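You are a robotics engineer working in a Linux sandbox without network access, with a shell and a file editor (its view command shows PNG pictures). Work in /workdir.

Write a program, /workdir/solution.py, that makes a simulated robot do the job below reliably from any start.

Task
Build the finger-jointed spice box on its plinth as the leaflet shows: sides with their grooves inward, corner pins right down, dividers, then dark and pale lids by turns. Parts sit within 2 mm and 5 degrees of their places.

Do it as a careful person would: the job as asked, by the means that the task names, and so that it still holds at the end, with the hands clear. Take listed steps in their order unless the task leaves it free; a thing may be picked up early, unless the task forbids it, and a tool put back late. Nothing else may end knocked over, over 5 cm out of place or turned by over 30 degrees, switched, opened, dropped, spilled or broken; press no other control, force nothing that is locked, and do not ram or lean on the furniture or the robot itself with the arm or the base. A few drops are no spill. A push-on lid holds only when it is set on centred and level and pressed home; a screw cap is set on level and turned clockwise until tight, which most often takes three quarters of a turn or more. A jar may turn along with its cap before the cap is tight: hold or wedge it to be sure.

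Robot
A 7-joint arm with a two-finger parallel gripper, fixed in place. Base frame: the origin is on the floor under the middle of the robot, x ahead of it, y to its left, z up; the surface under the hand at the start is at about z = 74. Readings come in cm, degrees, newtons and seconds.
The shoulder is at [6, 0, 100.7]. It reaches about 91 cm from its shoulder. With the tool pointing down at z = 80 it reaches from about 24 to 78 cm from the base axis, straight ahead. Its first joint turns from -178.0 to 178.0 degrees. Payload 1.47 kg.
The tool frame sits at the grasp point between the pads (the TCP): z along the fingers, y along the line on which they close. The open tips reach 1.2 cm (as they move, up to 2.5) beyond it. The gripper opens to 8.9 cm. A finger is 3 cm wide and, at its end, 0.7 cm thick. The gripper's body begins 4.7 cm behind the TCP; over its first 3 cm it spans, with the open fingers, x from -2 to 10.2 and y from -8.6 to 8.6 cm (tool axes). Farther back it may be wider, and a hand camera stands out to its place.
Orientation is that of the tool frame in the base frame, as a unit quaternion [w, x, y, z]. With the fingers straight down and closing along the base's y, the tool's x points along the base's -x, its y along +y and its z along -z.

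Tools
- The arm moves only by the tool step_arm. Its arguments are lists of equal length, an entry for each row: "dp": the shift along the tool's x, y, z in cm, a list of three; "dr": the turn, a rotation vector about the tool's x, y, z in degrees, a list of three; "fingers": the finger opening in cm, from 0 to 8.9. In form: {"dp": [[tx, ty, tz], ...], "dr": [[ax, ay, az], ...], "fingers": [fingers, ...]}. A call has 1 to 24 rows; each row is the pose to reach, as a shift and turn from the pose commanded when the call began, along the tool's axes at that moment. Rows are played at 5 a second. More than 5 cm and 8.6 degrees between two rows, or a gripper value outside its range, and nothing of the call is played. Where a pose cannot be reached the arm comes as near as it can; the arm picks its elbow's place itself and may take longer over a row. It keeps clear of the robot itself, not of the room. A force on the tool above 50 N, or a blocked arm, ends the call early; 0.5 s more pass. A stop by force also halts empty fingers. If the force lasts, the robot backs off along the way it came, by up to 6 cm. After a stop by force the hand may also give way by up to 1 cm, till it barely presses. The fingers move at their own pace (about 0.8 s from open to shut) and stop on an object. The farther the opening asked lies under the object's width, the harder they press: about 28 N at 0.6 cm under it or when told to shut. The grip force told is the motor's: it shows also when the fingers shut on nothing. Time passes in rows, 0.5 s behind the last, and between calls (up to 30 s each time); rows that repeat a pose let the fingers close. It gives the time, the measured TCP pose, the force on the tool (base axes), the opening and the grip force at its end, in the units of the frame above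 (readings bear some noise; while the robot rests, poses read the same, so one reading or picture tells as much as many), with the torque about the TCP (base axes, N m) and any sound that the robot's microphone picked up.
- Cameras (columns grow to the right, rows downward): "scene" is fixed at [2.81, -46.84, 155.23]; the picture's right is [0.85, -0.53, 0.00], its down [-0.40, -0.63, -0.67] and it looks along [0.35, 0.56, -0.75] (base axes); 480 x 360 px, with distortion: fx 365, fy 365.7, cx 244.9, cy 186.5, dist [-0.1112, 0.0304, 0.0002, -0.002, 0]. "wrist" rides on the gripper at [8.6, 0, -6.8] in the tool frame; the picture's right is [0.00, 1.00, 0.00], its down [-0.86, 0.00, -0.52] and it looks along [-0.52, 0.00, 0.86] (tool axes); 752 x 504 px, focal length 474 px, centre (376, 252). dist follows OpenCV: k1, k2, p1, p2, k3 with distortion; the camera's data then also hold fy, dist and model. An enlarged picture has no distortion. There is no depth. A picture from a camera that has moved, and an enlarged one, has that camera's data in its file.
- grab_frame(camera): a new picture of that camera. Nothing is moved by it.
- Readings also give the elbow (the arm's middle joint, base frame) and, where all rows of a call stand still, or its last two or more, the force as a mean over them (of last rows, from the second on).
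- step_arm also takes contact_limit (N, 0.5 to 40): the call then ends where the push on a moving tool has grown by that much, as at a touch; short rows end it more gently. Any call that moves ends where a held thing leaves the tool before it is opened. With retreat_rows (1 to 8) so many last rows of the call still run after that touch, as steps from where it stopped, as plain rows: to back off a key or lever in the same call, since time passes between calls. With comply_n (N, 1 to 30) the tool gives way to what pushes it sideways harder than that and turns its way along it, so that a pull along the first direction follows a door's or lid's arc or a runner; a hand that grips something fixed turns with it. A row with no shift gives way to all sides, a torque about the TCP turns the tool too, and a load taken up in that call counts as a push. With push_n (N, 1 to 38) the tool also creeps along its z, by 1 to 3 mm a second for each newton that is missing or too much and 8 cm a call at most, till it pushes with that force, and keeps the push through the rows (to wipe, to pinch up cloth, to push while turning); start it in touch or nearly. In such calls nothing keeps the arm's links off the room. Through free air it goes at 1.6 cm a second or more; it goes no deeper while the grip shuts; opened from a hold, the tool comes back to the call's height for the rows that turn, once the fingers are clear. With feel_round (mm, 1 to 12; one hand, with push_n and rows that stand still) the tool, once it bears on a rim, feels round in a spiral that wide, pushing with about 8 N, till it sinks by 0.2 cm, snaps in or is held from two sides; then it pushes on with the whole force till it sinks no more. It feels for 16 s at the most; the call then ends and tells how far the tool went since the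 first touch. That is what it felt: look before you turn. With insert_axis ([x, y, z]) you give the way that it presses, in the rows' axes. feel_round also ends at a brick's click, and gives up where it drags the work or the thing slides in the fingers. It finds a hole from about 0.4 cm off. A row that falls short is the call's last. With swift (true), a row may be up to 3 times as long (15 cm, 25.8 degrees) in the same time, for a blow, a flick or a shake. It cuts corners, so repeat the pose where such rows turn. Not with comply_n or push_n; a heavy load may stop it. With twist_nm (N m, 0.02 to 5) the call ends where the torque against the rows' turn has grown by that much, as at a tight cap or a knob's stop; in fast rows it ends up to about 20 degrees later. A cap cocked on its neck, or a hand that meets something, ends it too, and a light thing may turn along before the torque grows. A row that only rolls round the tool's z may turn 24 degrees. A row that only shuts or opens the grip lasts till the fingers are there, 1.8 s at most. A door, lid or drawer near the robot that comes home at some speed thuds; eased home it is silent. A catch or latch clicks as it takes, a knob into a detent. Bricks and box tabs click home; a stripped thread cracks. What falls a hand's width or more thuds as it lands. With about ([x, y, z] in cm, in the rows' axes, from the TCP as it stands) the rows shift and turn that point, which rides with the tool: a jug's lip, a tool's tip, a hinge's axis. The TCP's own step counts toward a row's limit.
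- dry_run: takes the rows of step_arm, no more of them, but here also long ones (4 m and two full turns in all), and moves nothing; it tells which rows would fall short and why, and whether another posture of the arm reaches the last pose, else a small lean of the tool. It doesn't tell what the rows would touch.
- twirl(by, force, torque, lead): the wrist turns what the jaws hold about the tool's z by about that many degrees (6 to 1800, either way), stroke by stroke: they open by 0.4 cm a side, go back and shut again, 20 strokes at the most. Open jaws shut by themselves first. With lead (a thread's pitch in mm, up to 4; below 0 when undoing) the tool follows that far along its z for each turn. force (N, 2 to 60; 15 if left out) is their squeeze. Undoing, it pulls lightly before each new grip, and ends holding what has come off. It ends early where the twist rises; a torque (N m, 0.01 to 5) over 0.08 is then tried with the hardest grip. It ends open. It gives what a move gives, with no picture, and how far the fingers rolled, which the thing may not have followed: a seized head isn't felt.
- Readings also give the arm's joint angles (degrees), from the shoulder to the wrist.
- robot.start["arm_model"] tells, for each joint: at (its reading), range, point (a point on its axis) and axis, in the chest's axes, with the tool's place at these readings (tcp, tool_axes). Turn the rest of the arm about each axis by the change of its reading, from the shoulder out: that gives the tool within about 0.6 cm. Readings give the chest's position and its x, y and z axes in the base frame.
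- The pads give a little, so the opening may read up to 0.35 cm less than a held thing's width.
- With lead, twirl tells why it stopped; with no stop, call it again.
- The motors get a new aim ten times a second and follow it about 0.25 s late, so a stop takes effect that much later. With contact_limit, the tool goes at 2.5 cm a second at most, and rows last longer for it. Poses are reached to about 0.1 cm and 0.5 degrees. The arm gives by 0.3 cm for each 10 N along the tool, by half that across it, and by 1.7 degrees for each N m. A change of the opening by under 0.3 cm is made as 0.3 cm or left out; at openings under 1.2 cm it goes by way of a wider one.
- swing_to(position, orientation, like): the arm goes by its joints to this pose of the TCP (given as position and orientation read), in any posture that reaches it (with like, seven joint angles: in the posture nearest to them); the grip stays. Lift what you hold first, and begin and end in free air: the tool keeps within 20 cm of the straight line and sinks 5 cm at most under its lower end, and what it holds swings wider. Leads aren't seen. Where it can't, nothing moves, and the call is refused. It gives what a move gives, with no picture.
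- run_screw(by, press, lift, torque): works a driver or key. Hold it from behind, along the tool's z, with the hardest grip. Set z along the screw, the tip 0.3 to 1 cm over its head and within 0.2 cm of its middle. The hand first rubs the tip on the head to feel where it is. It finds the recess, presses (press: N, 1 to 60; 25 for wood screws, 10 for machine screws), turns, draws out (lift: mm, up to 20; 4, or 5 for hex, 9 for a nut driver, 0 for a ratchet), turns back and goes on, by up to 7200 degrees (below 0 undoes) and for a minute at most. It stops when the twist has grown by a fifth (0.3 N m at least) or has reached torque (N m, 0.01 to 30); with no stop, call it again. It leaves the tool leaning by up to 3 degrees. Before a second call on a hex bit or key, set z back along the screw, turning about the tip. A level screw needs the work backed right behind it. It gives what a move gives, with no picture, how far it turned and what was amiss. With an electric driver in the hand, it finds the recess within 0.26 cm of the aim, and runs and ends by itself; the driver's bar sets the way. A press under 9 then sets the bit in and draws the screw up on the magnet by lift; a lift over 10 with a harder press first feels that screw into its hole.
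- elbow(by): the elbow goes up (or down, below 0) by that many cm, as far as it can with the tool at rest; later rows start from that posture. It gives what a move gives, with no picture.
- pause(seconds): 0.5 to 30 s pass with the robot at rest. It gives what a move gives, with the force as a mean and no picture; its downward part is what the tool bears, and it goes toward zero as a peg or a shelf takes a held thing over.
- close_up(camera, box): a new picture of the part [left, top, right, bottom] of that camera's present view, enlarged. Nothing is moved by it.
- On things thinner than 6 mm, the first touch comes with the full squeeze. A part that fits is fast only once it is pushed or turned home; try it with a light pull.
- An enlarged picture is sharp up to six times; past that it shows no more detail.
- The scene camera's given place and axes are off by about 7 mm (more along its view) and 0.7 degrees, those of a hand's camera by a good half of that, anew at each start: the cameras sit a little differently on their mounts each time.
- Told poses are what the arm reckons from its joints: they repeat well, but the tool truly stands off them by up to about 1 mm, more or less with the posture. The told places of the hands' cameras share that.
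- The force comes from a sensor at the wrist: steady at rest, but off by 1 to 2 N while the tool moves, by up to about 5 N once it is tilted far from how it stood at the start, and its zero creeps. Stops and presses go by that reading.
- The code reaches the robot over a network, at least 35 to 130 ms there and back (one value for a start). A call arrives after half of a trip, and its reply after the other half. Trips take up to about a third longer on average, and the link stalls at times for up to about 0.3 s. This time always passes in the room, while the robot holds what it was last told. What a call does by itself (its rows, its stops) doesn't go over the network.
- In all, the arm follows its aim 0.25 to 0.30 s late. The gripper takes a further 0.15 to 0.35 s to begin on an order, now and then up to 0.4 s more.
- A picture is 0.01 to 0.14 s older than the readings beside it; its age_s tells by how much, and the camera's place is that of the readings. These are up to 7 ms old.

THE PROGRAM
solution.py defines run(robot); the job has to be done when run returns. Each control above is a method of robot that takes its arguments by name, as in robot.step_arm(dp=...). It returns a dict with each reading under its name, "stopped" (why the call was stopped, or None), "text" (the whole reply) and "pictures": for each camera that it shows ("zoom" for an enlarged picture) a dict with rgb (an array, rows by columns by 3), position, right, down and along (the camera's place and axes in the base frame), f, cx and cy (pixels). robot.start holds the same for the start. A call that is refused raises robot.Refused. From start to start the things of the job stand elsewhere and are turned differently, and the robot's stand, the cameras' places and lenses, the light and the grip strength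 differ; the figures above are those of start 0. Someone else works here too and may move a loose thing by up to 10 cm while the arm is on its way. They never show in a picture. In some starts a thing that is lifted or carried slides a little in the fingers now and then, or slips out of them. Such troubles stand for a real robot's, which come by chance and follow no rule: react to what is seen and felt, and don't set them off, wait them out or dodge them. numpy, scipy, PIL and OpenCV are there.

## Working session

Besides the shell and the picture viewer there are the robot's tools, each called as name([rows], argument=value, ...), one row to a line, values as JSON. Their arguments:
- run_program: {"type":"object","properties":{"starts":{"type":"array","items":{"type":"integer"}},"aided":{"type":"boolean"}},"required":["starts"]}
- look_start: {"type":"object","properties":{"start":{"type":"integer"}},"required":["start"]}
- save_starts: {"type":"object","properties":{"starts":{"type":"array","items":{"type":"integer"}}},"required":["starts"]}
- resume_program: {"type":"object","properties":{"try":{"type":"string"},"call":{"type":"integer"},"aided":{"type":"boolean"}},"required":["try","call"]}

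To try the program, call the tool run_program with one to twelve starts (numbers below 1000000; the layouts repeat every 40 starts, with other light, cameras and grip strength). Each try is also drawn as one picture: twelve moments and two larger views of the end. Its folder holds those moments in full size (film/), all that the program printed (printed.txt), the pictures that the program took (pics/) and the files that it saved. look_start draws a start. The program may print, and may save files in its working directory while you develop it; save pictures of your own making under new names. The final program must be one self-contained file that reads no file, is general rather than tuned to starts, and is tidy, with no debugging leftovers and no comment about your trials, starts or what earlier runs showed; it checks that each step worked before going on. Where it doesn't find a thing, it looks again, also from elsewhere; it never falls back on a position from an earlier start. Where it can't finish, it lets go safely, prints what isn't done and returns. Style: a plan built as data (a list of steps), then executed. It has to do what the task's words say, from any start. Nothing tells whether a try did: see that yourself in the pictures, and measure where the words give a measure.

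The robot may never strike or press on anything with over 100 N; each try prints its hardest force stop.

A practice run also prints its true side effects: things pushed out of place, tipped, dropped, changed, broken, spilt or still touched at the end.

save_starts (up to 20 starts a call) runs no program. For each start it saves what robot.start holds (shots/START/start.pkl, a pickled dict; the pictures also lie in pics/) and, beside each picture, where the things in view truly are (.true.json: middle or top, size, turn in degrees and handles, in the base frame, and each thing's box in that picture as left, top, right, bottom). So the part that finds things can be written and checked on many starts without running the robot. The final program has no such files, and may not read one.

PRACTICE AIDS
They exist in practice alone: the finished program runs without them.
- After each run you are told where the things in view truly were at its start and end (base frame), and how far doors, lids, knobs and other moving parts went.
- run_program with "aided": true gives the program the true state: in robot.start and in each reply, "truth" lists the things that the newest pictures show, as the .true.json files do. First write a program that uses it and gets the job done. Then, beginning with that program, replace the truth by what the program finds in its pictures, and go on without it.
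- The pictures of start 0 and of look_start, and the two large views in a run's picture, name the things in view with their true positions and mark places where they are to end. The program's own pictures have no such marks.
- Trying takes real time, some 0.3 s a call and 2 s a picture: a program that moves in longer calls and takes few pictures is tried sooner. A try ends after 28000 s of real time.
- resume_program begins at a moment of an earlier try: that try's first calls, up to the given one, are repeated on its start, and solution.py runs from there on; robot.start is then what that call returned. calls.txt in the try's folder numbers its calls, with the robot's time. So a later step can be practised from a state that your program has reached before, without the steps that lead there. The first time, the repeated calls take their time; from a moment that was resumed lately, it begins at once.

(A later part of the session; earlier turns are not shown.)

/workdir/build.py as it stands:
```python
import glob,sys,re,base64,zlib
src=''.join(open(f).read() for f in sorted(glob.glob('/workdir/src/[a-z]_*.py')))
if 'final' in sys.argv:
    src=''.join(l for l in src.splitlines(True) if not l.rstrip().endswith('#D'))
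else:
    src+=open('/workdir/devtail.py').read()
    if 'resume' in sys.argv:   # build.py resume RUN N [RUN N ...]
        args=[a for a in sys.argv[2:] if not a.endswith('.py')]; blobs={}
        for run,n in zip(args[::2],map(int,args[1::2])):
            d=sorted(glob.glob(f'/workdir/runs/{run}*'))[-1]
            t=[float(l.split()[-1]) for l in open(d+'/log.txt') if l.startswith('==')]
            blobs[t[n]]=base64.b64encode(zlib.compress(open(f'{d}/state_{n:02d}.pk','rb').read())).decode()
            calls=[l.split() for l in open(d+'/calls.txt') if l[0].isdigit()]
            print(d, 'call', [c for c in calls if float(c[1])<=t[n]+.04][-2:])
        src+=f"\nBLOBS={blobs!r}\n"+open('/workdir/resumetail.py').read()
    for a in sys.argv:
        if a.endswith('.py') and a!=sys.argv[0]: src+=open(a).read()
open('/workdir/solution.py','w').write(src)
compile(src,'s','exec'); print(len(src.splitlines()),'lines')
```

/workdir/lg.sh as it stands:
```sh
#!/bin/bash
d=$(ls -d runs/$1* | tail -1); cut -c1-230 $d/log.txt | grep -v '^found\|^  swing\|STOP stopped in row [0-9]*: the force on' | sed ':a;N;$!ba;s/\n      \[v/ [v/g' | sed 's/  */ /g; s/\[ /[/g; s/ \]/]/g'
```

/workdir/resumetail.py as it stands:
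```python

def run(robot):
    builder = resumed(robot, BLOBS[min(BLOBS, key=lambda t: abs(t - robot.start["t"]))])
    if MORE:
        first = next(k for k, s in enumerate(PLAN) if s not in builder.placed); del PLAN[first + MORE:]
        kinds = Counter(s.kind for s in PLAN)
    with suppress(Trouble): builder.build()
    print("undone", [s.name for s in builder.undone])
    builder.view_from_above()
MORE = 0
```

```bash
cd /workdir; ./lg.sh 036_start82 | sed -n 203,250p | cut -c1-200; python3 build.py final; cp solution.py solution_final_backup.py; grep -n "log(\|keep(\|keep_all\|dump(\|#D\|truth\|open(" solution.py; python3 -m pyflakes solution.py 2>&1 | head
```

```text
 identify [(0.97, 0.38), (0.97, 0.38), (0.97, 0.38), (0.97, 0.38), (0.97, 0.38)]
 level 0.972 0.97 0.055
 inspect [0.01 -0.06]0.9 [-0.01 0.01]0.9 [0.05 0.02]1.0 [-0.05 -0.02]0.9 [v093]
choice 43.9 False [37.85 23.33 76.39] [81.2 -46. -46.] grasp [1.56 2.47 2.75] [84.9 -35.2 -35.2] 5.5 goal [37.45 30.16 79.83] [90.8 -52.3 90.5]
 sight 0.98 [-0.05 -0.07 0.21] [-0.06 0.34 -0.1] [v094]
 sight 0.83 [0.06 0.04 0.01] [-0.04 -0.19 -0.01] [v095]
 gripped 5.49 28.0 [-1.2 -0.5 2.7] [v096]
 put down 0.0 1.375 [-1.4 -0.4 1.] 5.49
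 put down -0.11 1.385 [-1. -0.4 0.2] 5.49
 put down 0.11 0.005 [-0.7 0. 0.7] 5.49
== cross divider 2 1193.6
 (state 15) [v097]
 rack rack 0.81 [-0.01 -0.05 -0.] [0. 0. -0.03] [-0.07 -0.05 -0.] [0. -0. -0.03] [v098]
 rack small rack 0.99 [0.01 -0.03 -0.] [-0. 0. 0.08] [0.1 0.06 -0.] [-0. 0. 0.08]
 examine cross divider [38.41 27.58 73.84] [v099]
 identify [(0.73, 0.05), (0.73, 0.04), (0.75, -1.89), (0.84, 0.04), (0.84, 0.13)]
 level 0.843 0.619 2.365
 inspect [0.03 -0.04]0.9 [0. 0.02]1.0 [0.05 0.05]0.9 [-0.02 -0.]0.9 [v100]
choice 14.2 True [37.37 30.06 79.79] [48.1 79.7 -44.8] grasp [-2.79 0. 7.11] [163.1 -0. 76.1] 0.5 goal [5.5 0. 0.5] [-0. -0. -90.]
 sight 0.74 [0.03 0.02 0.17] [0.61 0.02 0.2] [v101]
 sight 0.67 [-0.01 0. 0.05] [-0.03 0. -0.04] [v102]
 gripped 0.53 26.7 [-0.5 -0.4 -0.9] [v103]
 lined up [0.03 0.03 0.] [-0.03 0. 0.]
 box [0.03 -0.05] 0.017 [v104]
 lowered (0, 0, 0) 1.861 [-1.4 -0.8 -0.1] [0.07, -0.1, -0.03] aim-tool [-0.01 -0.01 -0.01]
 pressed 2.5 True 0.039 0.051 [-0.7 0. -0.3]
 inspect [0. -0.06]1.0 [-0.03 0.]1.0 [0.04 0.02]0.9 [-0.06 -0.02]0.9 [v105]
== cross divider 3 1339.1
 (state 16) [v106]
 rack rack 0.81 [-0.01 -0.03 -0.] [0. -0. -0.03] [0.04 0.12 -0.] [0. -0. -0.03] [v107]
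 rack small rack 0.9 [0.02 -0.02 -0.] [-0. 0. 0.08] [-0.03 0.11 -0.] [-0. 0. 0.08]
 examine cross divider [33.12 22.06 73.84] [v108]
 identify [(0.98, 0.84), (0.89, 0.84), (0.9, 0.82), (0.98, 0.84), (0.89, 0.82)]
 level 0.98 0.991 0.126
 inspect [0.01 -0.07]1.0 [-0.02 -0.01]1.0 [0.04 0.01]0.9 [-0.05 -0.05]1.0 [v109]
choice 32.0 False [30.7 20.64 75.89] [-81.1 46.3 -46.3] grasp [1.56 -2.47 2.75] [41.8 -100.8 -100.8] 5.5 goal [31.22 21.93 79.82] [90.9 -52.2 90.6]
 sight 0.93 [-0.05 0.03 -0.04] [-0.01 0.01 -0.] [v110]
 sight 0.86 [0.01 0.03 0.01] [0.04 -0.04 -0.05] [v111]
 gripped 5.49 28.1 [-1. -1. 2.2] [v112]
 put down 0.0 0.081 [-0.8 1.2 -1.5] 5.49
== cross divider 3 1457.0
 (state 17) [v113]
 rack rack 0.82 [0.02 -0.03 -0.] [0. -0. -0.04] [0.01 -0.05 -0.] [-0. -0. -0.04] [v114]
 rack small rack 0.88 [0.06 -0.18 -0.] [-0. 0. -0.1] [-0.11 0.03 -0.] [0. 0. -0.1]
 examine cross divider [32.72 19.58 73.84] [v115]
 identify [(0.97, 0.15), (0.97, 0.15), (0.97, 0.15), (0.97, 0.15), (0.97, 0.15)]
 level 0.97 0.965 0.18
 inspect [0.02 -0.09]1.0 [-0.01 -0.03]1.0 [0.06 -0.01]0.9 [-0.04 -0.05]0.9 [v116]
1849 lines
347:        features, samples = np.log(colour) @ weights, np.log(expected.reshape(-1, 3)) @ weights
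554:    inner, outer = (np.log(view.colours(pixels[:, None] + (radii + aside)[:, None, None] * arc) + 20) for aside in (-1.2, 1.2))
python3.13: No module named pyflakes
```

run_program(starts=[86,87,88,89,90,91,92,93,94,95,97,98])

```text
start 86: the program ran to its end; ended at 1176 s after 678 calls; force stops 0; side effects: none; picture: runs/037_start86/film.png
truly, at the start (base frame, cm): long finger-jointed side middle [40.9, 44.1, 77.4], turned 92.0 degrees; short finger-jointed side middle [29.5, 43.7, 77.4], turned 92.0 degrees; long finger-jointed side middle [46.6, 44.3, 77.4], turned 92.0 degrees; short finger-jointed side middle [35.2, 43.9, 77.4], turned 92.0 degrees; long divider middle [52.1, 44.5, 76.7], turned -88.0 degrees; cross divider middle [27.0, -13.6, 77.1], turned -90.0 degrees; cross divider middle [31.8, -13.6, 77.1], turned -90.0 degrees; cross divider middle [36.6, -13.6, 77.1], turned -90.0 degrees; brass corner pin middle [25.8, -25.6, 78.8], turned -90.0 degrees; brass corner pin middle [30.6, -25.7, 78.8], turned -90.0 degrees; brass corner pin middle [25.8, -30.4, 78.8], turned -90.0 degrees; brass corner pin middle [30.6, -30.5, 78.8], turned -90.0 degrees; walnut bay lid middle [57.6, -18.2, 75.6], turned -124.0 degrees; pine bay lid middle [46.2, -15.8, 75.6], turned -82.0 degrees; walnut bay lid middle [40.7, -29.1, 75.6], turned 132.0 degrees; pine bay lid middle [63.1, -32.2, 75.6], turned -137.0 degrees
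truly, at the end (base frame, cm): long finger-jointed side middle [47.7, 10.3, 79.3], turned 90.0 degrees; short finger-jointed side middle [41.8, -1.2, 79.3], turned 0.0 degrees; long finger-jointed side middle [35.9, 10.3, 79.3], turned -90.0 degrees; short finger-jointed side middle [41.8, 21.8, 79.3], turned -180.0 degrees; cross divider middle [41.7, 10.3, 79.5], turned 0.0 degrees; cross divider middle [41.7, 15.8, 79.6], turned 0.0 degrees; cross divider middle [41.8, 4.8, 79.6], turned 0.0 degrees; brass corner pin middle [47.7, 21.7, 79.7], turned -2.0 degrees; brass corner pin middle [47.7, -1.2, 79.7], turned -32.0 degrees; brass corner pin middle [35.9, 21.7, 79.6], turned -2.0 degrees; brass corner pin middle [35.9, -1.2, 79.6], turned -32.0 degrees; walnut bay lid middle [41.8, 7.6, 83.3], turned -179.0 degrees; pine bay lid middle [41.8, 13.1, 83.3], turned 0.0 degrees; walnut bay lid middle [41.8, 18.6, 83.3], turned -179.0 degrees; pine bay lid middle [41.9, 2.0, 83.3], turned 180.0 degrees; walnut plinth middle [41.8, 10.3, 75.8], turned -90.0 degrees
right short side: the far long side stands off its place
the box is built

start 87: the program ran to its end; ended at 1414 s after 758 calls; force stops 0; side effects: none; picture: runs/037_start87/film.png
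truly, at the start (base frame, cm): long finger-jointed side middle [45.6, 38.4, 77.4], turned 91.0 degrees; short finger-jointed side middle [34.2, 38.3, 77.4], turned 91.0 degrees; long finger-jointed side middle [51.3, 38.5, 77.4], turned 91.0 degrees; short finger-jointed side middle [39.9, 38.4, 77.4], turned 91.0 degrees; long divider middle [56.8, 38.5, 76.7], turned -89.0 degrees; cross divider middle [33.5, -17.7, 77.1], turned -92.0 degrees; cross divider middle [38.3, -17.8, 77.1], turned -92.0 degrees; cross divider middle [43.1, -18.0, 77.1], turned -92.0 degrees; brass corner pin middle [30.7, -32.3, 78.8], turned -95.0 degrees; brass corner pin middle [35.5, -32.7, 78.8], turned -95.0 degrees; brass corner pin middle [35.1, -37.5, 78.8], turned -95.0 degrees; walnut bay lid middle [69.3, -23.2, 75.6], turned 4.0 degrees; pine bay lid middle [57.1, -16.8, 75.6], turned -71.0 degrees; walnut bay lid middle [47.1, -35.4, 75.6], turned -101.0 degrees; pine bay lid middle [57.5, -31.8, 75.6], turned 76.0 degrees; small slotted board middle [38.3, -17.8, 74.9], turned -92.0 degrees
truly, at the end (base frame, cm): long finger-jointed side middle [52.7, 5.4, 79.3], turned 90.0 degrees; short finger-jointed side middle [46.9, -6.2, 79.3], turned 0.0 degrees; long finger-jointed side middle [40.9, 5.3, 79.3], turned -90.0 degrees; short finger-jointed side middle [46.8, 16.8, 79.3], turned -180.0 degrees; cross divider middle [46.8, 5.3, 79.5], turned 0.0 degrees; cross divider middle [46.8, 10.8, 79.5], turned 0.0 degrees; brass corner pin middle [52.7, 16.8, 79.7], turned -4.0 degrees; brass corner pin middle [52.7, -6.1, 79.6], turned -34.0 degrees; brass corner pin middle [40.9, 16.7, 79.6], turned -3.0 degrees; brass corner pin middle [41.0, -6.2, 79.6],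 turned -34.0 degrees; walnut bay lid middle [46.8, 2.5, 83.3], turned 0.0 degrees; pine bay lid middle [46.8, 8.1, 83.3], turned 0.0 degrees; walnut bay lid middle [46.8, 13.6, 83.3], turned 0.0 degrees; pine bay lid middle [46.8, -2.9, 83.3], turned 180.0 degrees; walnut plinth middle [46.8, 5.3, 75.8], turned -90.0 degrees; small slotted board middle [38.2, -17.8, 74.9], turned -92.0 degrees
far long side: stopped in row 11: the held thing left the tool; the commanded pose is now the measured one
right short side: stopped in row 4: the held thing left the tool; the commanded pose is now the measured one
the box is built

start 88: the program ran to its end; ended at 1044 s after 603 calls; force stops 0; side effects: none; picture: runs/037_start88/film.png
truly, at the start (base frame, cm): long finger-jointed side middle [45.6, 42.1, 77.4], turned 95.0 degrees; short finger-jointed side middle [34.2, 41.1, 77.4], turned 95.0 degrees; long finger-jointed side middle [51.3, 42.6, 77.4], turned 95.0 degrees; short finger-jointed side middle [39.9, 41.6, 77.4], turned 95.0 degrees; long divider middle [56.8, 43.1, 76.7], turned -85.0 degrees; cross divider middle [32.5, -15.8, 77.1], turned -89.0 degrees; cross divider middle [37.3, -15.7, 77.1], turned -89.0 degrees; cross divider middle [42.1, -15.6, 77.1], turned -89.0 degrees; brass corner pin middle [38.7, -29.9, 78.8], turned -79.0 degrees; brass corner pin middle [43.4, -28.9, 78.8], turned -79.0 degrees; walnut bay lid middle [64.3, -12.7, 75.6], turned -122.0 degrees; pine bay lid middle [50.5, -14.5, 75.6], turned -97.0 degrees; walnut bay lid middle [52.8, -29.8, 75.6], turned -76.0 degrees; pine bay lid middle [71.2, -25.9, 75.6], turned -177.0 degrees; walnut plinth middle [46.8, 10.3, 75.8], turned -90.0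 degrees; small slotted board middle [37.3, -15.7, 74.9], turned -89.0 degrees
truly, at the end (base frame, cm): long finger-jointed side middle [52.7, 10.2, 79.3], turned 90.0 degrees; short finger-jointed side middle [46.8, -1.2, 79.3], turned 0.0 degrees; long finger-jointed side middle [40.9, 10.2, 79.3], turned -90.0 degrees; short finger-jointed side middle [46.8, 21.7, 79.3], turned 180.0 degrees; cross divider middle [46.8, 10.3, 79.6], turned 0.0 degrees; cross divider middle [46.7, 15.8, 79.5], turned 0.0 degrees; cross divider middle [46.8, 4.7, 79.5], turned 0.0 degrees; brass corner pin middle [40.9, -1.2, 79.6], turned -52.0 degrees; brass corner pin middle [40.9, 21.7, 79.6], turned -32.0 degrees; brass corner pin middle [52.7, -1.2, 79.6], turned -15.0 degrees; brass corner pin middle [52.7, 21.7, 79.6], turned -26.0 degrees; walnut bay lid middle [46.8, 7.5, 83.3], turned 180.0 degrees; pine bay lid middle [46.8, 13.0, 83.3], turned 0.0 degrees; walnut bay lid middle [46.8, 18.5, 83.3], turned -1.0 degrees; pine bay lid middle [46.8, 2.0, 83.3], turned 180.0 degrees; walnut plinth middle [46.8, 10.3, 75.8], turned -90.0 degrees
dark lid on bay 1: stopped in row 6: the held thing left the tool; the commanded pose is now the measured one
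the box is built

start 89: the program ran to its end; ended at 1030 s after 569 calls; force stops 0; side effects: none; picture: runs/037_start89/film.png
truly, at the start (base frame, cm): long finger-jointed side middle [51.7, 51.0, 77.4], turned 89.0 degrees; short finger-jointed side middle [40.3, 51.1, 77.4], turned 89.0 degrees; long finger-jointed side middle [57.4, 50.9, 77.4], turned 89.0 degrees; short finger-jointed side middle [46.0, 51.1, 77.4], turned 89.0 degrees; long divider middle [62.9, 50.9, 76.7], turned -91.0 degrees; cross divider middle [38.7, -6.3, 77.1], turned -88.0 degrees; cross divider middle [43.5, -6.2, 77.1], turned -88.0 degrees; cross divider middle [48.3, -6.0, 77.1], turned -88.0 degrees; brass corner pin middle [42.4, -18.6, 78.8], turned -98.0 degrees; brass corner pin middle [47.2, -19.3, 78.8], turned -98.0 degrees; brass corner pin middle [41.7, -23.3, 78.8], turned -98.0 degrees; brass corner pin middle [46.5, -24.0, 78.8], turned -98.0 degrees; walnut bay lid middle [70.1, -6.4, 75.6], turned -100.0 degrees; pine bay lid middle [58.1, -7.6, 75.6], turned -104.0 degrees; walnut bay lid middle [54.3, -21.4, 75.6], turned 84.0 degrees; pine bay lid middle [69.3, -21.5, 75.6], turned 114.0 degrees
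truly, at the end (base frame, cm): long finger-jointed side middle [57.7, 20.4, 79.3], turned 90.0 degrees; short finger-jointed side middle [51.8, 8.8, 79.3], turned 0.0 degrees; long finger-jointed side middle [45.9, 20.3, 79.3], turned -90.0 degrees; short finger-jointed side middle [51.8, 31.8, 79.3], turned -180.0 degrees; cross divider middle [51.7, 20.3, 79.6], turned 0.0 degrees; cross divider middle [51.8, 14.9, 79.5], turned 0.0 degrees; brass corner pin middle [57.7, 31.8, 79.7], turned -36.0 degrees; brass corner pin middle [57.7, 8.9, 79.7], turned -69.0 degrees; brass corner pin middle [45.9, 8.8, 79.6], turned -69.0 degrees; brass corner pin middle [45.9, 31.8, 79.6], turned -37.0 degrees; walnut bay lid middle [51.8, 17.6, 83.3], turned -1.0 degrees; pine bay lid middle [51.8, 12.1, 83.3], turned -1.0 degrees; walnut bay lid middle [51.7, 28.6, 83.3], turned -180.0 degrees; pine bay lid middle [51.8, 23.1, 83.3], turned -180.0 degrees; walnut plinth middle [51.8, 20.3, 75.8], turned -90.0 degrees; small slotted board middle [43.3, -6.2, 74.9], turned -88.0 degrees
the box is built

start 90: the program ran to its end; ended at 1013 s after 579 calls; force stops 0; side effects: none; picture: runs/037_start90/film.png
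truly, at the start (base frame, cm): long finger-jointed side middle [4.0, 69.0, 77.4], turned 129.0 degrees; short finger-jointed side middle [-4.9, 61.9, 77.4], turned 129.0 degrees; long finger-jointed side middle [8.4, 72.5, 77.4], turned 129.0 degrees; short finger-jointed side middle [-0.5, 65.4, 77.4], turned 129.0 degrees; long divider middle [12.7, 76.0, 76.7], turned -51.0 degrees; cross divider middle [33.4, 18.5, 77.1], turned -49.0 degrees; cross divider middle [37.0, 21.6, 77.1], turned -49.0 degrees; cross divider middle [40.6, 24.8, 77.1], turned -49.0 degrees; brass corner pin middle [43.7, 9.4, 78.8], turned -18.0 degrees; brass corner pin middle [45.2, 14.0, 78.8], turned -18.0 degrees; brass corner pin middle [48.3, 7.9, 78.8], turned -18.0 degrees; brass corner pin middle [49.8, 12.5, 78.8], turned -18.0 degrees; walnut bay lid middle [53.8, 46.7, 75.6], turned -149.0 degrees; pine bay lid middle [49.2, 31.9, 75.6], turned 140.0 degrees; walnut bay lid middle [56.7, 16.8, 75.6], turned -39.0 degrees; pine bay lid middle [69.2, 38.0, 75.6], turned -49.0 degrees
truly, at the end (base frame, cm): long finger-jointed side middle [30.1, 51.6, 79.3], turned 135.0 degrees; short finger-jointed side middle [17.7, 55.5, 79.3], turned -135.0 degrees; long finger-jointed side middle [21.6, 43.3, 79.3], turned -45.0 degrees; short finger-jointed side middle [33.9, 39.3, 79.3], turned 45.0 degrees; cross divider middle [25.8, 47.4, 79.6], turned 45.0 degrees; cross divider middle [21.9, 51.3, 79.6], turned 45.0 degrees; cross divider middle [29.7, 43.5, 79.5], turned 45.0 degrees; brass corner pin middle [29.8, 35.2, 79.7], turned 31.0 degrees; brass corner pin middle [13.6, 51.4, 79.7], turned 25.0 degrees; brass corner pin middle [21.9, 59.7, 79.6], turned 61.0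 degrees; brass corner pin middle [38.1, 43.5, 79.6], turned -5.0 degrees; walnut bay lid middle [20.0, 53.3, 83.3], turned -136.0 degrees; pine bay lid middle [23.9, 49.4, 83.3], turned -136.0 degrees; walnut bay lid middle [27.8, 45.5, 83.3], turned 44.0 degrees; pine bay lid middle [31.7, 41.6, 83.3], turned 45.0 degrees; walnut plinth middle [25.8, 47.4, 75.8], turned -45.0 degrees
the box is built

start 91: the program ran to its end; ended at 982 s after 562 calls; force stops 0; side effects: none; picture: runs/037_start91/film.png
truly, at the start (base frame, cm): long finger-jointed side middle [43.8, 62.9, 77.4], turned 87.0 degrees; short finger-jointed side middle [32.5, 63.5, 77.4], turned 87.0 degrees; long finger-jointed side middle [49.5, 62.5, 77.4], turned 87.0 degrees; short finger-jointed side middle [38.1, 63.2, 77.4], turned 87.0 degrees; long divider middle [55.0, 62.2, 76.7], turned -93.0 degrees; cross divider middle [31.6, 3.8, 77.1], turned -96.0 degrees; cross divider middle [36.4, 3.3, 77.1], turned -96.0 degrees; cross divider middle [41.2, 2.8, 77.1], turned -96.0 degrees; brass corner pin middle [39.1, -10.0, 78.8], turned -95.0 degrees; brass corner pin middle [38.7, -14.8, 78.8], turned -95.0 degrees; brass corner pin middle [43.5, -15.2, 78.8], turned -95.0 degrees; walnut bay lid middle [70.2, 2.8, 75.6], turned 179.0 degrees; pine bay lid middle [52.2, 5.9, 75.6], turned -105.0 degrees; walnut bay lid middle [55.9, -5.2, 75.6], turned -172.0 degrees; walnut plinth middle [46.8, 30.2, 75.8], turned -90.0 degrees; leaflet middle [77.8, 30.9, 87.3], turned -92.0 degrees
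truly, at the end (base frame, cm): long finger-jointed side middle [52.7, 30.3, 79.3], turned 90.0 degrees; short finger-jointed side middle [46.8, 41.8, 79.3], turned -180.0 degrees; long finger-jointed side middle [40.9, 30.3, 79.3], turned -90.0 degrees; short finger-jointed side middle [46.8, 18.8, 79.3], turned 0.0 degrees; cross divider middle [46.8, 30.3, 79.5], turned -180.0 degrees; cross divider middle [46.8, 35.8, 79.5], turned -180.0 degrees; cross divider middle [46.8, 24.8, 79.5], turned -180.0 degrees; brass corner pin middle [41.0, 18.8, 79.7], turned -34.0 degrees; brass corner pin middle [52.7, 18.8, 79.6], turned -34.0 degrees; brass corner pin middle [40.8, 41.7, 79.7], turned -3.0 degrees; brass corner pin middle [52.7, 41.8, 79.7], turned -34.0 degrees; walnut bay lid middle [46.8, 27.6, 83.3], turned -180.0 degrees; pine bay lid middle [46.8, 33.0, 83.3], turned 0.0 degrees; walnut bay lid middle [46.8, 38.6, 83.3], turned 179.0 degrees; pine bay lid middle [46.8, 22.1, 83.3], turned 1.0 degrees; walnut plinth middle [46.8, 30.3, 75.8], turned -90.0 degrees
the box is built

start 92: the program ran to its end; ended at 1071 s after 607 calls; force stops 0; side effects: none; picture: runs/037_start92/film.png
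truly, at the start (base frame, cm): long finger-jointed side middle [11.1, 64.4, 77.4], turned 134.0 degrees; short finger-jointed side middle [2.9, 56.5, 77.4], turned 134.0 degrees; long finger-jointed side middle [15.2, 68.4, 77.4], turned 134.0 degrees; short finger-jointed side middle [7.0, 60.4, 77.4], turned 134.0 degrees; long divider middle [19.2, 72.2, 76.7], turned -46.0 degrees; cross divider middle [38.7, 14.0, 77.1], turned -55.0 degrees; cross divider middle [42.6, 16.8, 77.1], turned -55.0 degrees; cross divider middle [46.6, 19.5, 77.1], turned -55.0 degrees; brass corner pin middle [49.7, 2.2, 78.8], turned -58.0 degrees; brass corner pin middle [53.8, 4.7, 78.8], turned -58.0 degrees; brass corner pin middle [52.2, -1.9, 78.8], turned -58.0 degrees; brass corner pin middle [56.3, 0.6, 78.8], turned -58.0 degrees; walnut bay lid middle [63.8, 31.9, 75.6], turned -147.0 degrees; pine bay lid middle [52.5, 27.6, 75.6], turned -36.0 degrees; walnut bay lid middle [61.4, 13.9, 75.6], turned 132.0 degrees; pine bay lid middle [79.2, 31.5, 75.6], turned 125.0 degrees
truly, at the end (base frame, cm): long finger-jointed side middle [37.1, 44.6, 79.3], turned 135.0 degrees; short finger-jointed side middle [41.1, 32.2, 79.3], turned 45.0 degrees; long finger-jointed side middle [28.7, 36.2, 79.3], turned -45.0 degrees; short finger-jointed side middle [24.8, 48.5, 79.3], turned -135.0 degrees; cross divider middle [32.9, 40.4, 79.6], turned 45.0 degrees; cross divider middle [29.0, 44.2, 79.5], turned 45.0 degrees; cross divider middle [36.8, 36.5, 79.5], turned 45.0 degrees; brass corner pin middle [36.9, 28.1, 79.6], turned -11.0 degrees; brass corner pin middle [45.2, 36.4, 79.6], turned -11.0 degrees; brass corner pin middle [29.0, 52.6, 79.6], turned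 18.0 degrees; brass corner pin middle [20.6, 44.3, 79.7], turned 18.0 degrees; walnut bay lid middle [27.1, 46.3, 83.3], turned -135.0 degrees; pine bay lid middle [31.0, 42.3, 83.3], turned 44.0 degrees; walnut bay lid middle [34.8, 38.5, 83.3], turned -136.0 degrees; pine bay lid middle [38.8, 34.5, 83.3], turned -135.0 degrees; walnut plinth middle [32.9, 40.3, 75.8], turned -45.0 degrees
left short side: stopped in row 5: the held thing left the tool; the commanded pose is now the measured one
the box is built

start 93: the program ran to its end; ended at 1095 s after 623 calls; force stops 0; side effects: none; picture: runs/037_start93/film.png
truly, at the start (base frame, cm): long finger-jointed side middle [10.3, 69.3, 77.4], turned 136.0 degrees; short finger-jointed side middle [2.3, 61.2, 77.4], turned 136.0 degrees; long finger-jointed side middle [14.3, 73.4, 77.4], turned 136.0 degrees; short finger-jointed side middle [6.3, 65.2, 77.4], turned 136.0 degrees; long divider middle [18.1, 77.3, 76.7], turned -44.0 degrees; cross divider middle [42.4, 18.1, 77.1], turned -45.0 degrees; cross divider middle [45.8, 21.5, 77.1], turned -45.0 degrees; cross divider middle [49.2, 24.9, 77.1], turned -45.0 degrees; brass corner pin middle [49.5, 9.3, 78.8], turned -52.0 degrees; brass corner pin middle [53.3, 12.3, 78.8], turned -52.0 degrees; brass corner pin middle [52.5, 5.5, 78.8], turned -52.0 degrees; brass corner pin middle [56.2, 8.5, 78.8], turned -52.0 degrees; walnut bay lid middle [62.5, 45.8, 75.6], turned -22.0 degrees; pine bay lid middle [55.3, 37.9, 75.6], turned -47.0 degrees; walnut bay lid middle [64.6, 19.5, 75.6], turned 131.0 degrees; pine bay lid middle [68.9, 30.6, 75.6], turned 126.0 degrees
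truly, at the end (base frame, cm): long finger-jointed side middle [37.1, 51.7, 79.3], turned 135.0 degrees; short finger-jointed side middle [41.0, 39.4, 79.3], turned 45.0 degrees; long finger-jointed side middle [28.7, 43.3, 79.3], turned -45.0 degrees; short finger-jointed side middle [24.8, 55.6, 79.3], turned -135.0 degrees; cross divider middle [32.9, 47.5, 79.6], turned 45.0 degrees; cross divider middle [28.9, 51.3, 79.5], turned 45.0 degrees; brass corner pin middle [36.8, 35.2, 79.7], turned -10.0 degrees; brass corner pin middle [45.2, 43.5, 79.6], turned -11.0 degrees; brass corner pin middle [20.6, 51.4, 79.7], turned 20.0 degrees; brass corner pin middle [29.0, 59.7, 79.7], turned 17.0 degrees; walnut bay lid middle [34.8, 45.5, 83.3], turned 45.0 degrees; pine bay lid middle [30.9, 49.4, 83.3], turned 44.0 degrees; walnut bay lid middle [27.0, 53.4, 83.3], turned -135.0 degrees; pine bay lid middle [38.7, 41.6, 83.3], turned -135.0 degrees; walnut plinth middle [32.9, 47.4, 75.8], turned -45.0 degrees; small slotted board middle [45.7, 21.4, 74.9], turned -45.0 degrees
dark lid on bay 1: the dark lid is not where it was seen
the box is built

start 94: the program ran to its end; ended at 989 s after 569 calls; force stops 0; side effects: none; picture: runs/037_start94/film.png
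truly, at the start (base frame, cm): long finger-jointed side middle [45.3, 47.7, 77.4], turned 88.0 degrees; short finger-jointed side middle [33.9, 48.1, 77.4], turned 88.0 degrees; long finger-jointed side middle [51.0, 47.5, 77.4], turned 88.0 degrees; short finger-jointed side middle [39.6, 47.9, 77.4], turned 88.0 degrees; long divider middle [56.5, 47.3, 76.7], turned -92.0 degrees; cross divider middle [30.0, -8.7, 77.1], turned -87.0 degrees; cross divider middle [34.8, -8.4, 77.1], turned -87.0 degrees; cross divider middle [39.6, -8.1, 77.1], turned -87.0 degrees; brass corner pin middle [35.3, -21.2, 78.8], turned -92.0 degrees; brass corner pin middle [40.1, -21.3, 78.8], turned -92.0 degrees; brass corner pin middle [35.2, -26.0, 78.8], turned -92.0 degrees; brass corner pin middle [40.0, -26.1, 78.8], turned -92.0 degrees; walnut bay lid middle [67.4, -12.0, 75.6], turned 164.0 degrees; pine bay lid middle [50.7, -9.6, 75.6], turned -86.0 degrees; walnut bay lid middle [49.4, -25.1, 75.6], turned -75.0 degrees; pine bay lid middle [71.8, -26.3, 75.6], turned -2.0 degrees
truly, at the end (base frame, cm): long finger-jointed side middle [52.7, 15.2, 79.3], turned 90.0 degrees; short finger-jointed side middle [46.9, 3.8, 79.3], turned 0.0 degrees; long finger-jointed side middle [40.9, 15.2, 79.3], turned -90.0 degrees; short finger-jointed side middle [46.8, 26.7, 79.3], turned 180.0 degrees; cross divider middle [46.8, 15.2, 79.5], turned 0.0 degrees; cross divider middle [46.7, 20.7, 79.5], turned 0.0 degrees; cross divider middle [46.8, 9.7, 79.5], turned 0.0 degrees; brass corner pin middle [52.7, 26.7, 79.6], turned -29.0 degrees; brass corner pin middle [40.9, 26.7, 79.6], turned -28.0 degrees; brass corner pin middle [52.7, 3.8, 79.6], turned -58.0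 degrees; brass corner pin middle [40.9, 3.7, 79.7], turned -58.0 degrees; walnut bay lid middle [46.8, 12.5, 83.3], turned -179.0 degrees; pine bay lid middle [46.7, 18.0, 83.3], turned 0.0 degrees; walnut bay lid middle [46.7, 23.5, 83.3], turned -1.0 degrees; pine bay lid middle [46.8, 7.0, 83.3], turned 0.0 degrees; walnut plinth middle [46.8, 15.3, 75.8], turned -90.0 degrees
the box is built

start 95: the program ran to its end; ended at 1141 s after 644 calls; force stops 0; side effects: none; picture: runs/037_start95/film.png
truly, at the start (base frame, cm): long finger-jointed side middle [40.5, 43.1, 77.4], turned 95.0 degrees; short finger-jointed side middle [29.1, 42.0, 77.4], turned 95.0 degrees; long finger-jointed side middle [46.2, 43.6, 77.4], turned 95.0 degrees; short finger-jointed side middle [34.8, 42.6, 77.4], turned 95.0 degrees; long divider middle [51.6, 44.2, 76.7], turned -85.0 degrees; cross divider middle [28.3, -16.0, 77.1], turned -84.0 degrees; cross divider middle [33.1, -15.5, 77.1], turned -84.0 degrees; cross divider middle [37.8, -15.0, 77.1], turned -84.0 degrees; brass corner pin middle [29.7, -26.8, 78.8], turned -100.0 degrees; brass corner pin middle [34.4, -27.6, 78.8], turned -100.0 degrees; brass corner pin middle [28.8, -31.5, 78.8], turned -100.0 degrees; brass corner pin middle [33.6, -32.3, 78.8], turned -100.0 degrees; walnut bay lid middle [55.1, -12.2, 75.6], turned -90.0 degrees; pine bay lid middle [46.4, -14.8, 75.6], turned -81.0 degrees; walnut bay lid middle [44.2, -32.6, 75.6], turned 160.0 degrees; pine bay lid middle [69.9, -17.6, 75.6], turned 31.0 degrees
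truly, at the end (base frame, cm): long finger-jointed side middle [47.7, 10.3, 79.3], turned 90.0 degrees; short finger-jointed side middle [41.7, -1.2, 79.3], turned 0.0 degrees; long finger-jointed side middle [35.9, 10.3, 79.3], turned -90.0 degrees; short finger-jointed side middle [41.8, 21.7, 79.3], turned -180.0 degrees; cross divider middle [41.8, 10.3, 79.5], turned 0.0 degrees; cross divider middle [41.7, 15.8, 79.5], turned 0.0 degrees; cross divider middle [41.8, 4.8, 79.5], turned 0.0 degrees; brass corner pin middle [35.9, -1.2, 79.7], turned -35.0 degrees; brass corner pin middle [47.7, -1.1, 79.6], turned -72.0 degrees; brass corner pin middle [35.9, 21.7, 79.6], turned -7.0 degrees; brass corner pin middle [47.7, 21.8, 79.6], turned -6.0 degrees; walnut bay lid middle [41.9, 7.6, 83.3], turned 0.0 degrees; pine bay lid middle [41.8, 13.0, 83.3], turned 0.0 degrees; walnut bay lid middle [41.9, 18.5, 83.3], turned -180.0 degrees; pine bay lid middle [41.8, 2.1, 83.3], turned 0.0 degrees; walnut plinth middle [41.8, 10.3, 75.8], turned -90.0 degrees
dark lid on bay 1: the dark lid is not where it was seen
the box is built

start 97: the program ran to its end; ended at 980 s after 560 calls; force stops 0; side effects: none; picture: runs/037_start97/film.png
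truly, at the start (base frame, cm): long finger-jointed side middle [5.7, 63.2, 77.4], turned 137.0 degrees; short finger-jointed side middle [-2.1, 54.9, 77.4], turned 137.0 degrees; long finger-jointed side middle [9.6, 67.4, 77.4], turned 137.0 degrees; short finger-jointed side middle [1.8, 59.0, 77.4], turned 137.0 degrees; long divider middle [13.4, 71.4, 76.7], turned -43.0 degrees; cross divider middle [37.6, 16.7, 77.1], turned -35.0 degrees; cross divider middle [40.3, 20.7, 77.1], turned -35.0 degrees; cross divider middle [43.1, 24.6, 77.1], turned -35.0 degrees; brass corner pin middle [45.8, 9.1, 78.8], turned -53.0 degrees; brass corner pin middle [49.6, 12.0, 78.8], turned -53.0 degrees; brass corner pin middle [48.7, 5.2, 78.8], turned -53.0 degrees; brass corner pin middle [52.5, 8.1, 78.8], turned -53.0 degrees; walnut bay lid middle [51.1, 42.7, 75.6], turned -55.0 degrees; pine bay lid middle [49.5, 29.7, 75.6], turned -41.0 degrees; walnut bay lid middle [59.8, 16.9, 75.6], turned 139.0 degrees; pine bay lid middle [70.1, 28.9, 75.6], turned 54.0 degrees
truly, at the end (base frame, cm): long finger-jointed side middle [33.6, 48.0, 79.3], turned 135.0 degrees; short finger-jointed side middle [37.5, 35.7, 79.3], turned 45.0 degrees; long finger-jointed side middle [25.2, 39.6, 79.3], turned -45.0 degrees; short finger-jointed side middle [21.3, 51.9, 79.3], turned -135.0 degrees; cross divider middle [29.4, 43.8, 79.5], turned 45.0 degrees; cross divider middle [25.5, 47.7, 79.6], turned 45.0 degrees; cross divider middle [33.2, 39.9, 79.6], turned 45.0 degrees; brass corner pin middle [33.3, 31.5, 79.7], turned -10.0 degrees; brass corner pin middle [41.7, 39.9, 79.7], turned -35.0 degrees; brass corner pin middle [17.1, 47.8, 79.6], turned 20.0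 degrees; brass corner pin middle [25.5, 56.1, 79.6], turned 18.0 degrees; walnut bay lid middle [31.3, 41.9, 83.3], turned -136.0 degrees; pine bay lid middle [27.4, 45.7, 83.3], turned 45.0 degrees; walnut bay lid middle [23.6, 49.7, 83.3], turned -136.0 degrees; pine bay lid middle [35.2, 38.0, 83.3], turned 45.0 degrees; walnut plinth middle [29.4, 43.9, 75.8], turned -45.0 degrees
the box is built

start 98: the program ran to its end; ended at 1451 s after 779 calls; force stops 0; side effects: none; picture: runs/037_start98/film.png
truly, at the start (base frame, cm): long finger-jointed side middle [44.2, 47.4, 77.4], turned 83.0 degrees; short finger-jointed side middle [32.9, 48.8, 77.4], turned 83.0 degrees; long finger-jointed side middle [49.9, 46.7, 77.4], turned 83.0 degrees; short finger-jointed side middle [38.5, 48.1, 77.4], turned 83.0 degrees; long divider middle [55.3, 46.0, 76.7], turned -97.0 degrees; cross divider middle [30.4, -8.9, 77.1], turned -101.0 degrees; cross divider middle [35.1, -9.8, 77.1], turned -101.0 degrees; cross divider middle [39.8, -10.7, 77.1], turned -101.0 degrees; brass corner pin middle [37.9, -23.5, 78.8], turned -67.0 degrees; brass corner pin middle [42.3, -21.6, 78.8], turned -67.0 degrees; brass corner pin middle [39.8, -27.9, 78.8], turned -67.0 degrees; brass corner pin middle [44.2, -26.0, 78.8], turned -67.0 degrees; walnut bay lid middle [68.3, -8.0, 75.6], turned -29.0 degrees; pine bay lid middle [53.7, -10.2, 75.6], turned -105.0 degrees; walnut bay lid middle [51.0, -23.2, 75.6], turned -90.0 degrees; pine bay lid middle [63.8, -23.4, 75.6], turned 112.0 degrees
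truly, at the end (base frame, cm): long finger-jointed side middle [52.8, 15.3, 79.3], turned 90.0 degrees; short finger-jointed side middle [46.8, 26.8, 79.3], turned -180.0 degrees; long finger-jointed side middle [40.9, 15.3, 79.3], turned -90.0 degrees; short finger-jointed side middle [46.9, 3.8, 79.3], turned 0.0 degrees; cross divider middle [46.8, 15.3, 79.5], turned 0.0 degrees; cross divider middle [46.8, 20.8, 79.6], turned 0.0 degrees; cross divider middle [46.8, 9.8, 79.5], turned 0.0 degrees; brass corner pin middle [41.0, 3.9, 79.7], turned -35.0 degrees; brass corner pin middle [40.9, 26.8, 79.6], turned -4.0 degrees; brass corner pin middle [52.8, 3.9, 79.7], turned -34.0 degrees; brass corner pin middle [52.7, 26.8, 79.7], turned -6.0 degrees; walnut bay lid middle [46.8, 23.6, 83.3], turned 0.0 degrees; pine bay lid middle [46.9, 7.1, 83.3], turned 0.0 degrees; walnut bay lid middle [46.9, 12.6, 83.3], turned 0.0 degrees; pine bay lid middle [46.8, 18.1, 83.3], turned 180.0 degrees; walnut plinth middle [46.8, 15.3, 75.8], turned -90.0 degrees
far long side: stopped in row 6: the held thing left the tool; the commanded pose is now the measured one
right short side: the short side is not where it was seen
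pale lid on bay 4: stopped in row 7: the held thing left the tool; the commanded pose is now the measured one
the box is built
```

```bash
cd /workdir; ls runs/037_start86 runs/037_start86/film; ls runs/037_start86/pics | wc -l; cat summ.py | head -30
```

```text
runs/037_start86:
calls.txt
film
film.png
pics
printed.txt
solution.py

runs/037_start86/film:
00_0s.png
01_39s.png
02_92s.png
03_132s.png
04_196s.png
05_277s.png
06_387s.png
07_537s.png
08_736s.png
09_868s.png
10_1018s.png
11_1176s.png
266
import json,pickle,numpy as np
from PIL import Image
for s in range(40):
    d=pickle.load(open(f'shots/{s}/start.pkl','rb'))
    t=json.load(open(f'shots/{s}/pics/000_scene.true.json'))['things']
    print('==',s,d['position'],'cam',d['pictures']['scene']['position'],'chest',d['chest position'],d['joint angles'], d['pictures']['wrist']['f'], 'dist' in d['pictures']['wrist'])
    print('  ',' | '.join(f"{''.join(w[0] for w in x['name'].split())} {x['centre'][0]},{x['centre'][1]} y{x['yaw']:.0f}" for x in t))
sizes={}
for s in range(40):
    t=json.load(open(f'shots/{s}/pics/000_scene.true.json'))['things']
    for x in t: sizes.setdefault((x['name'],tuple(x['size']),tuple(x['foot_top_z'])),[]).append(s)
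for k,v in sorted(sizes.items()): print(k,sorted(set(v)))
for k in range(4):
    im=Image.new('RGB',(480*4,360*3))
    for i in range(10):
        d=pickle.load(open(f'shots/{k*10+i}/start.pkl','rb'))
        im.paste(Image.fromarray(d['pictures']['scene']['rgb']),((i%4)*480,(i//4)*360))
    im.save(f'pics/m{k}.png')
```

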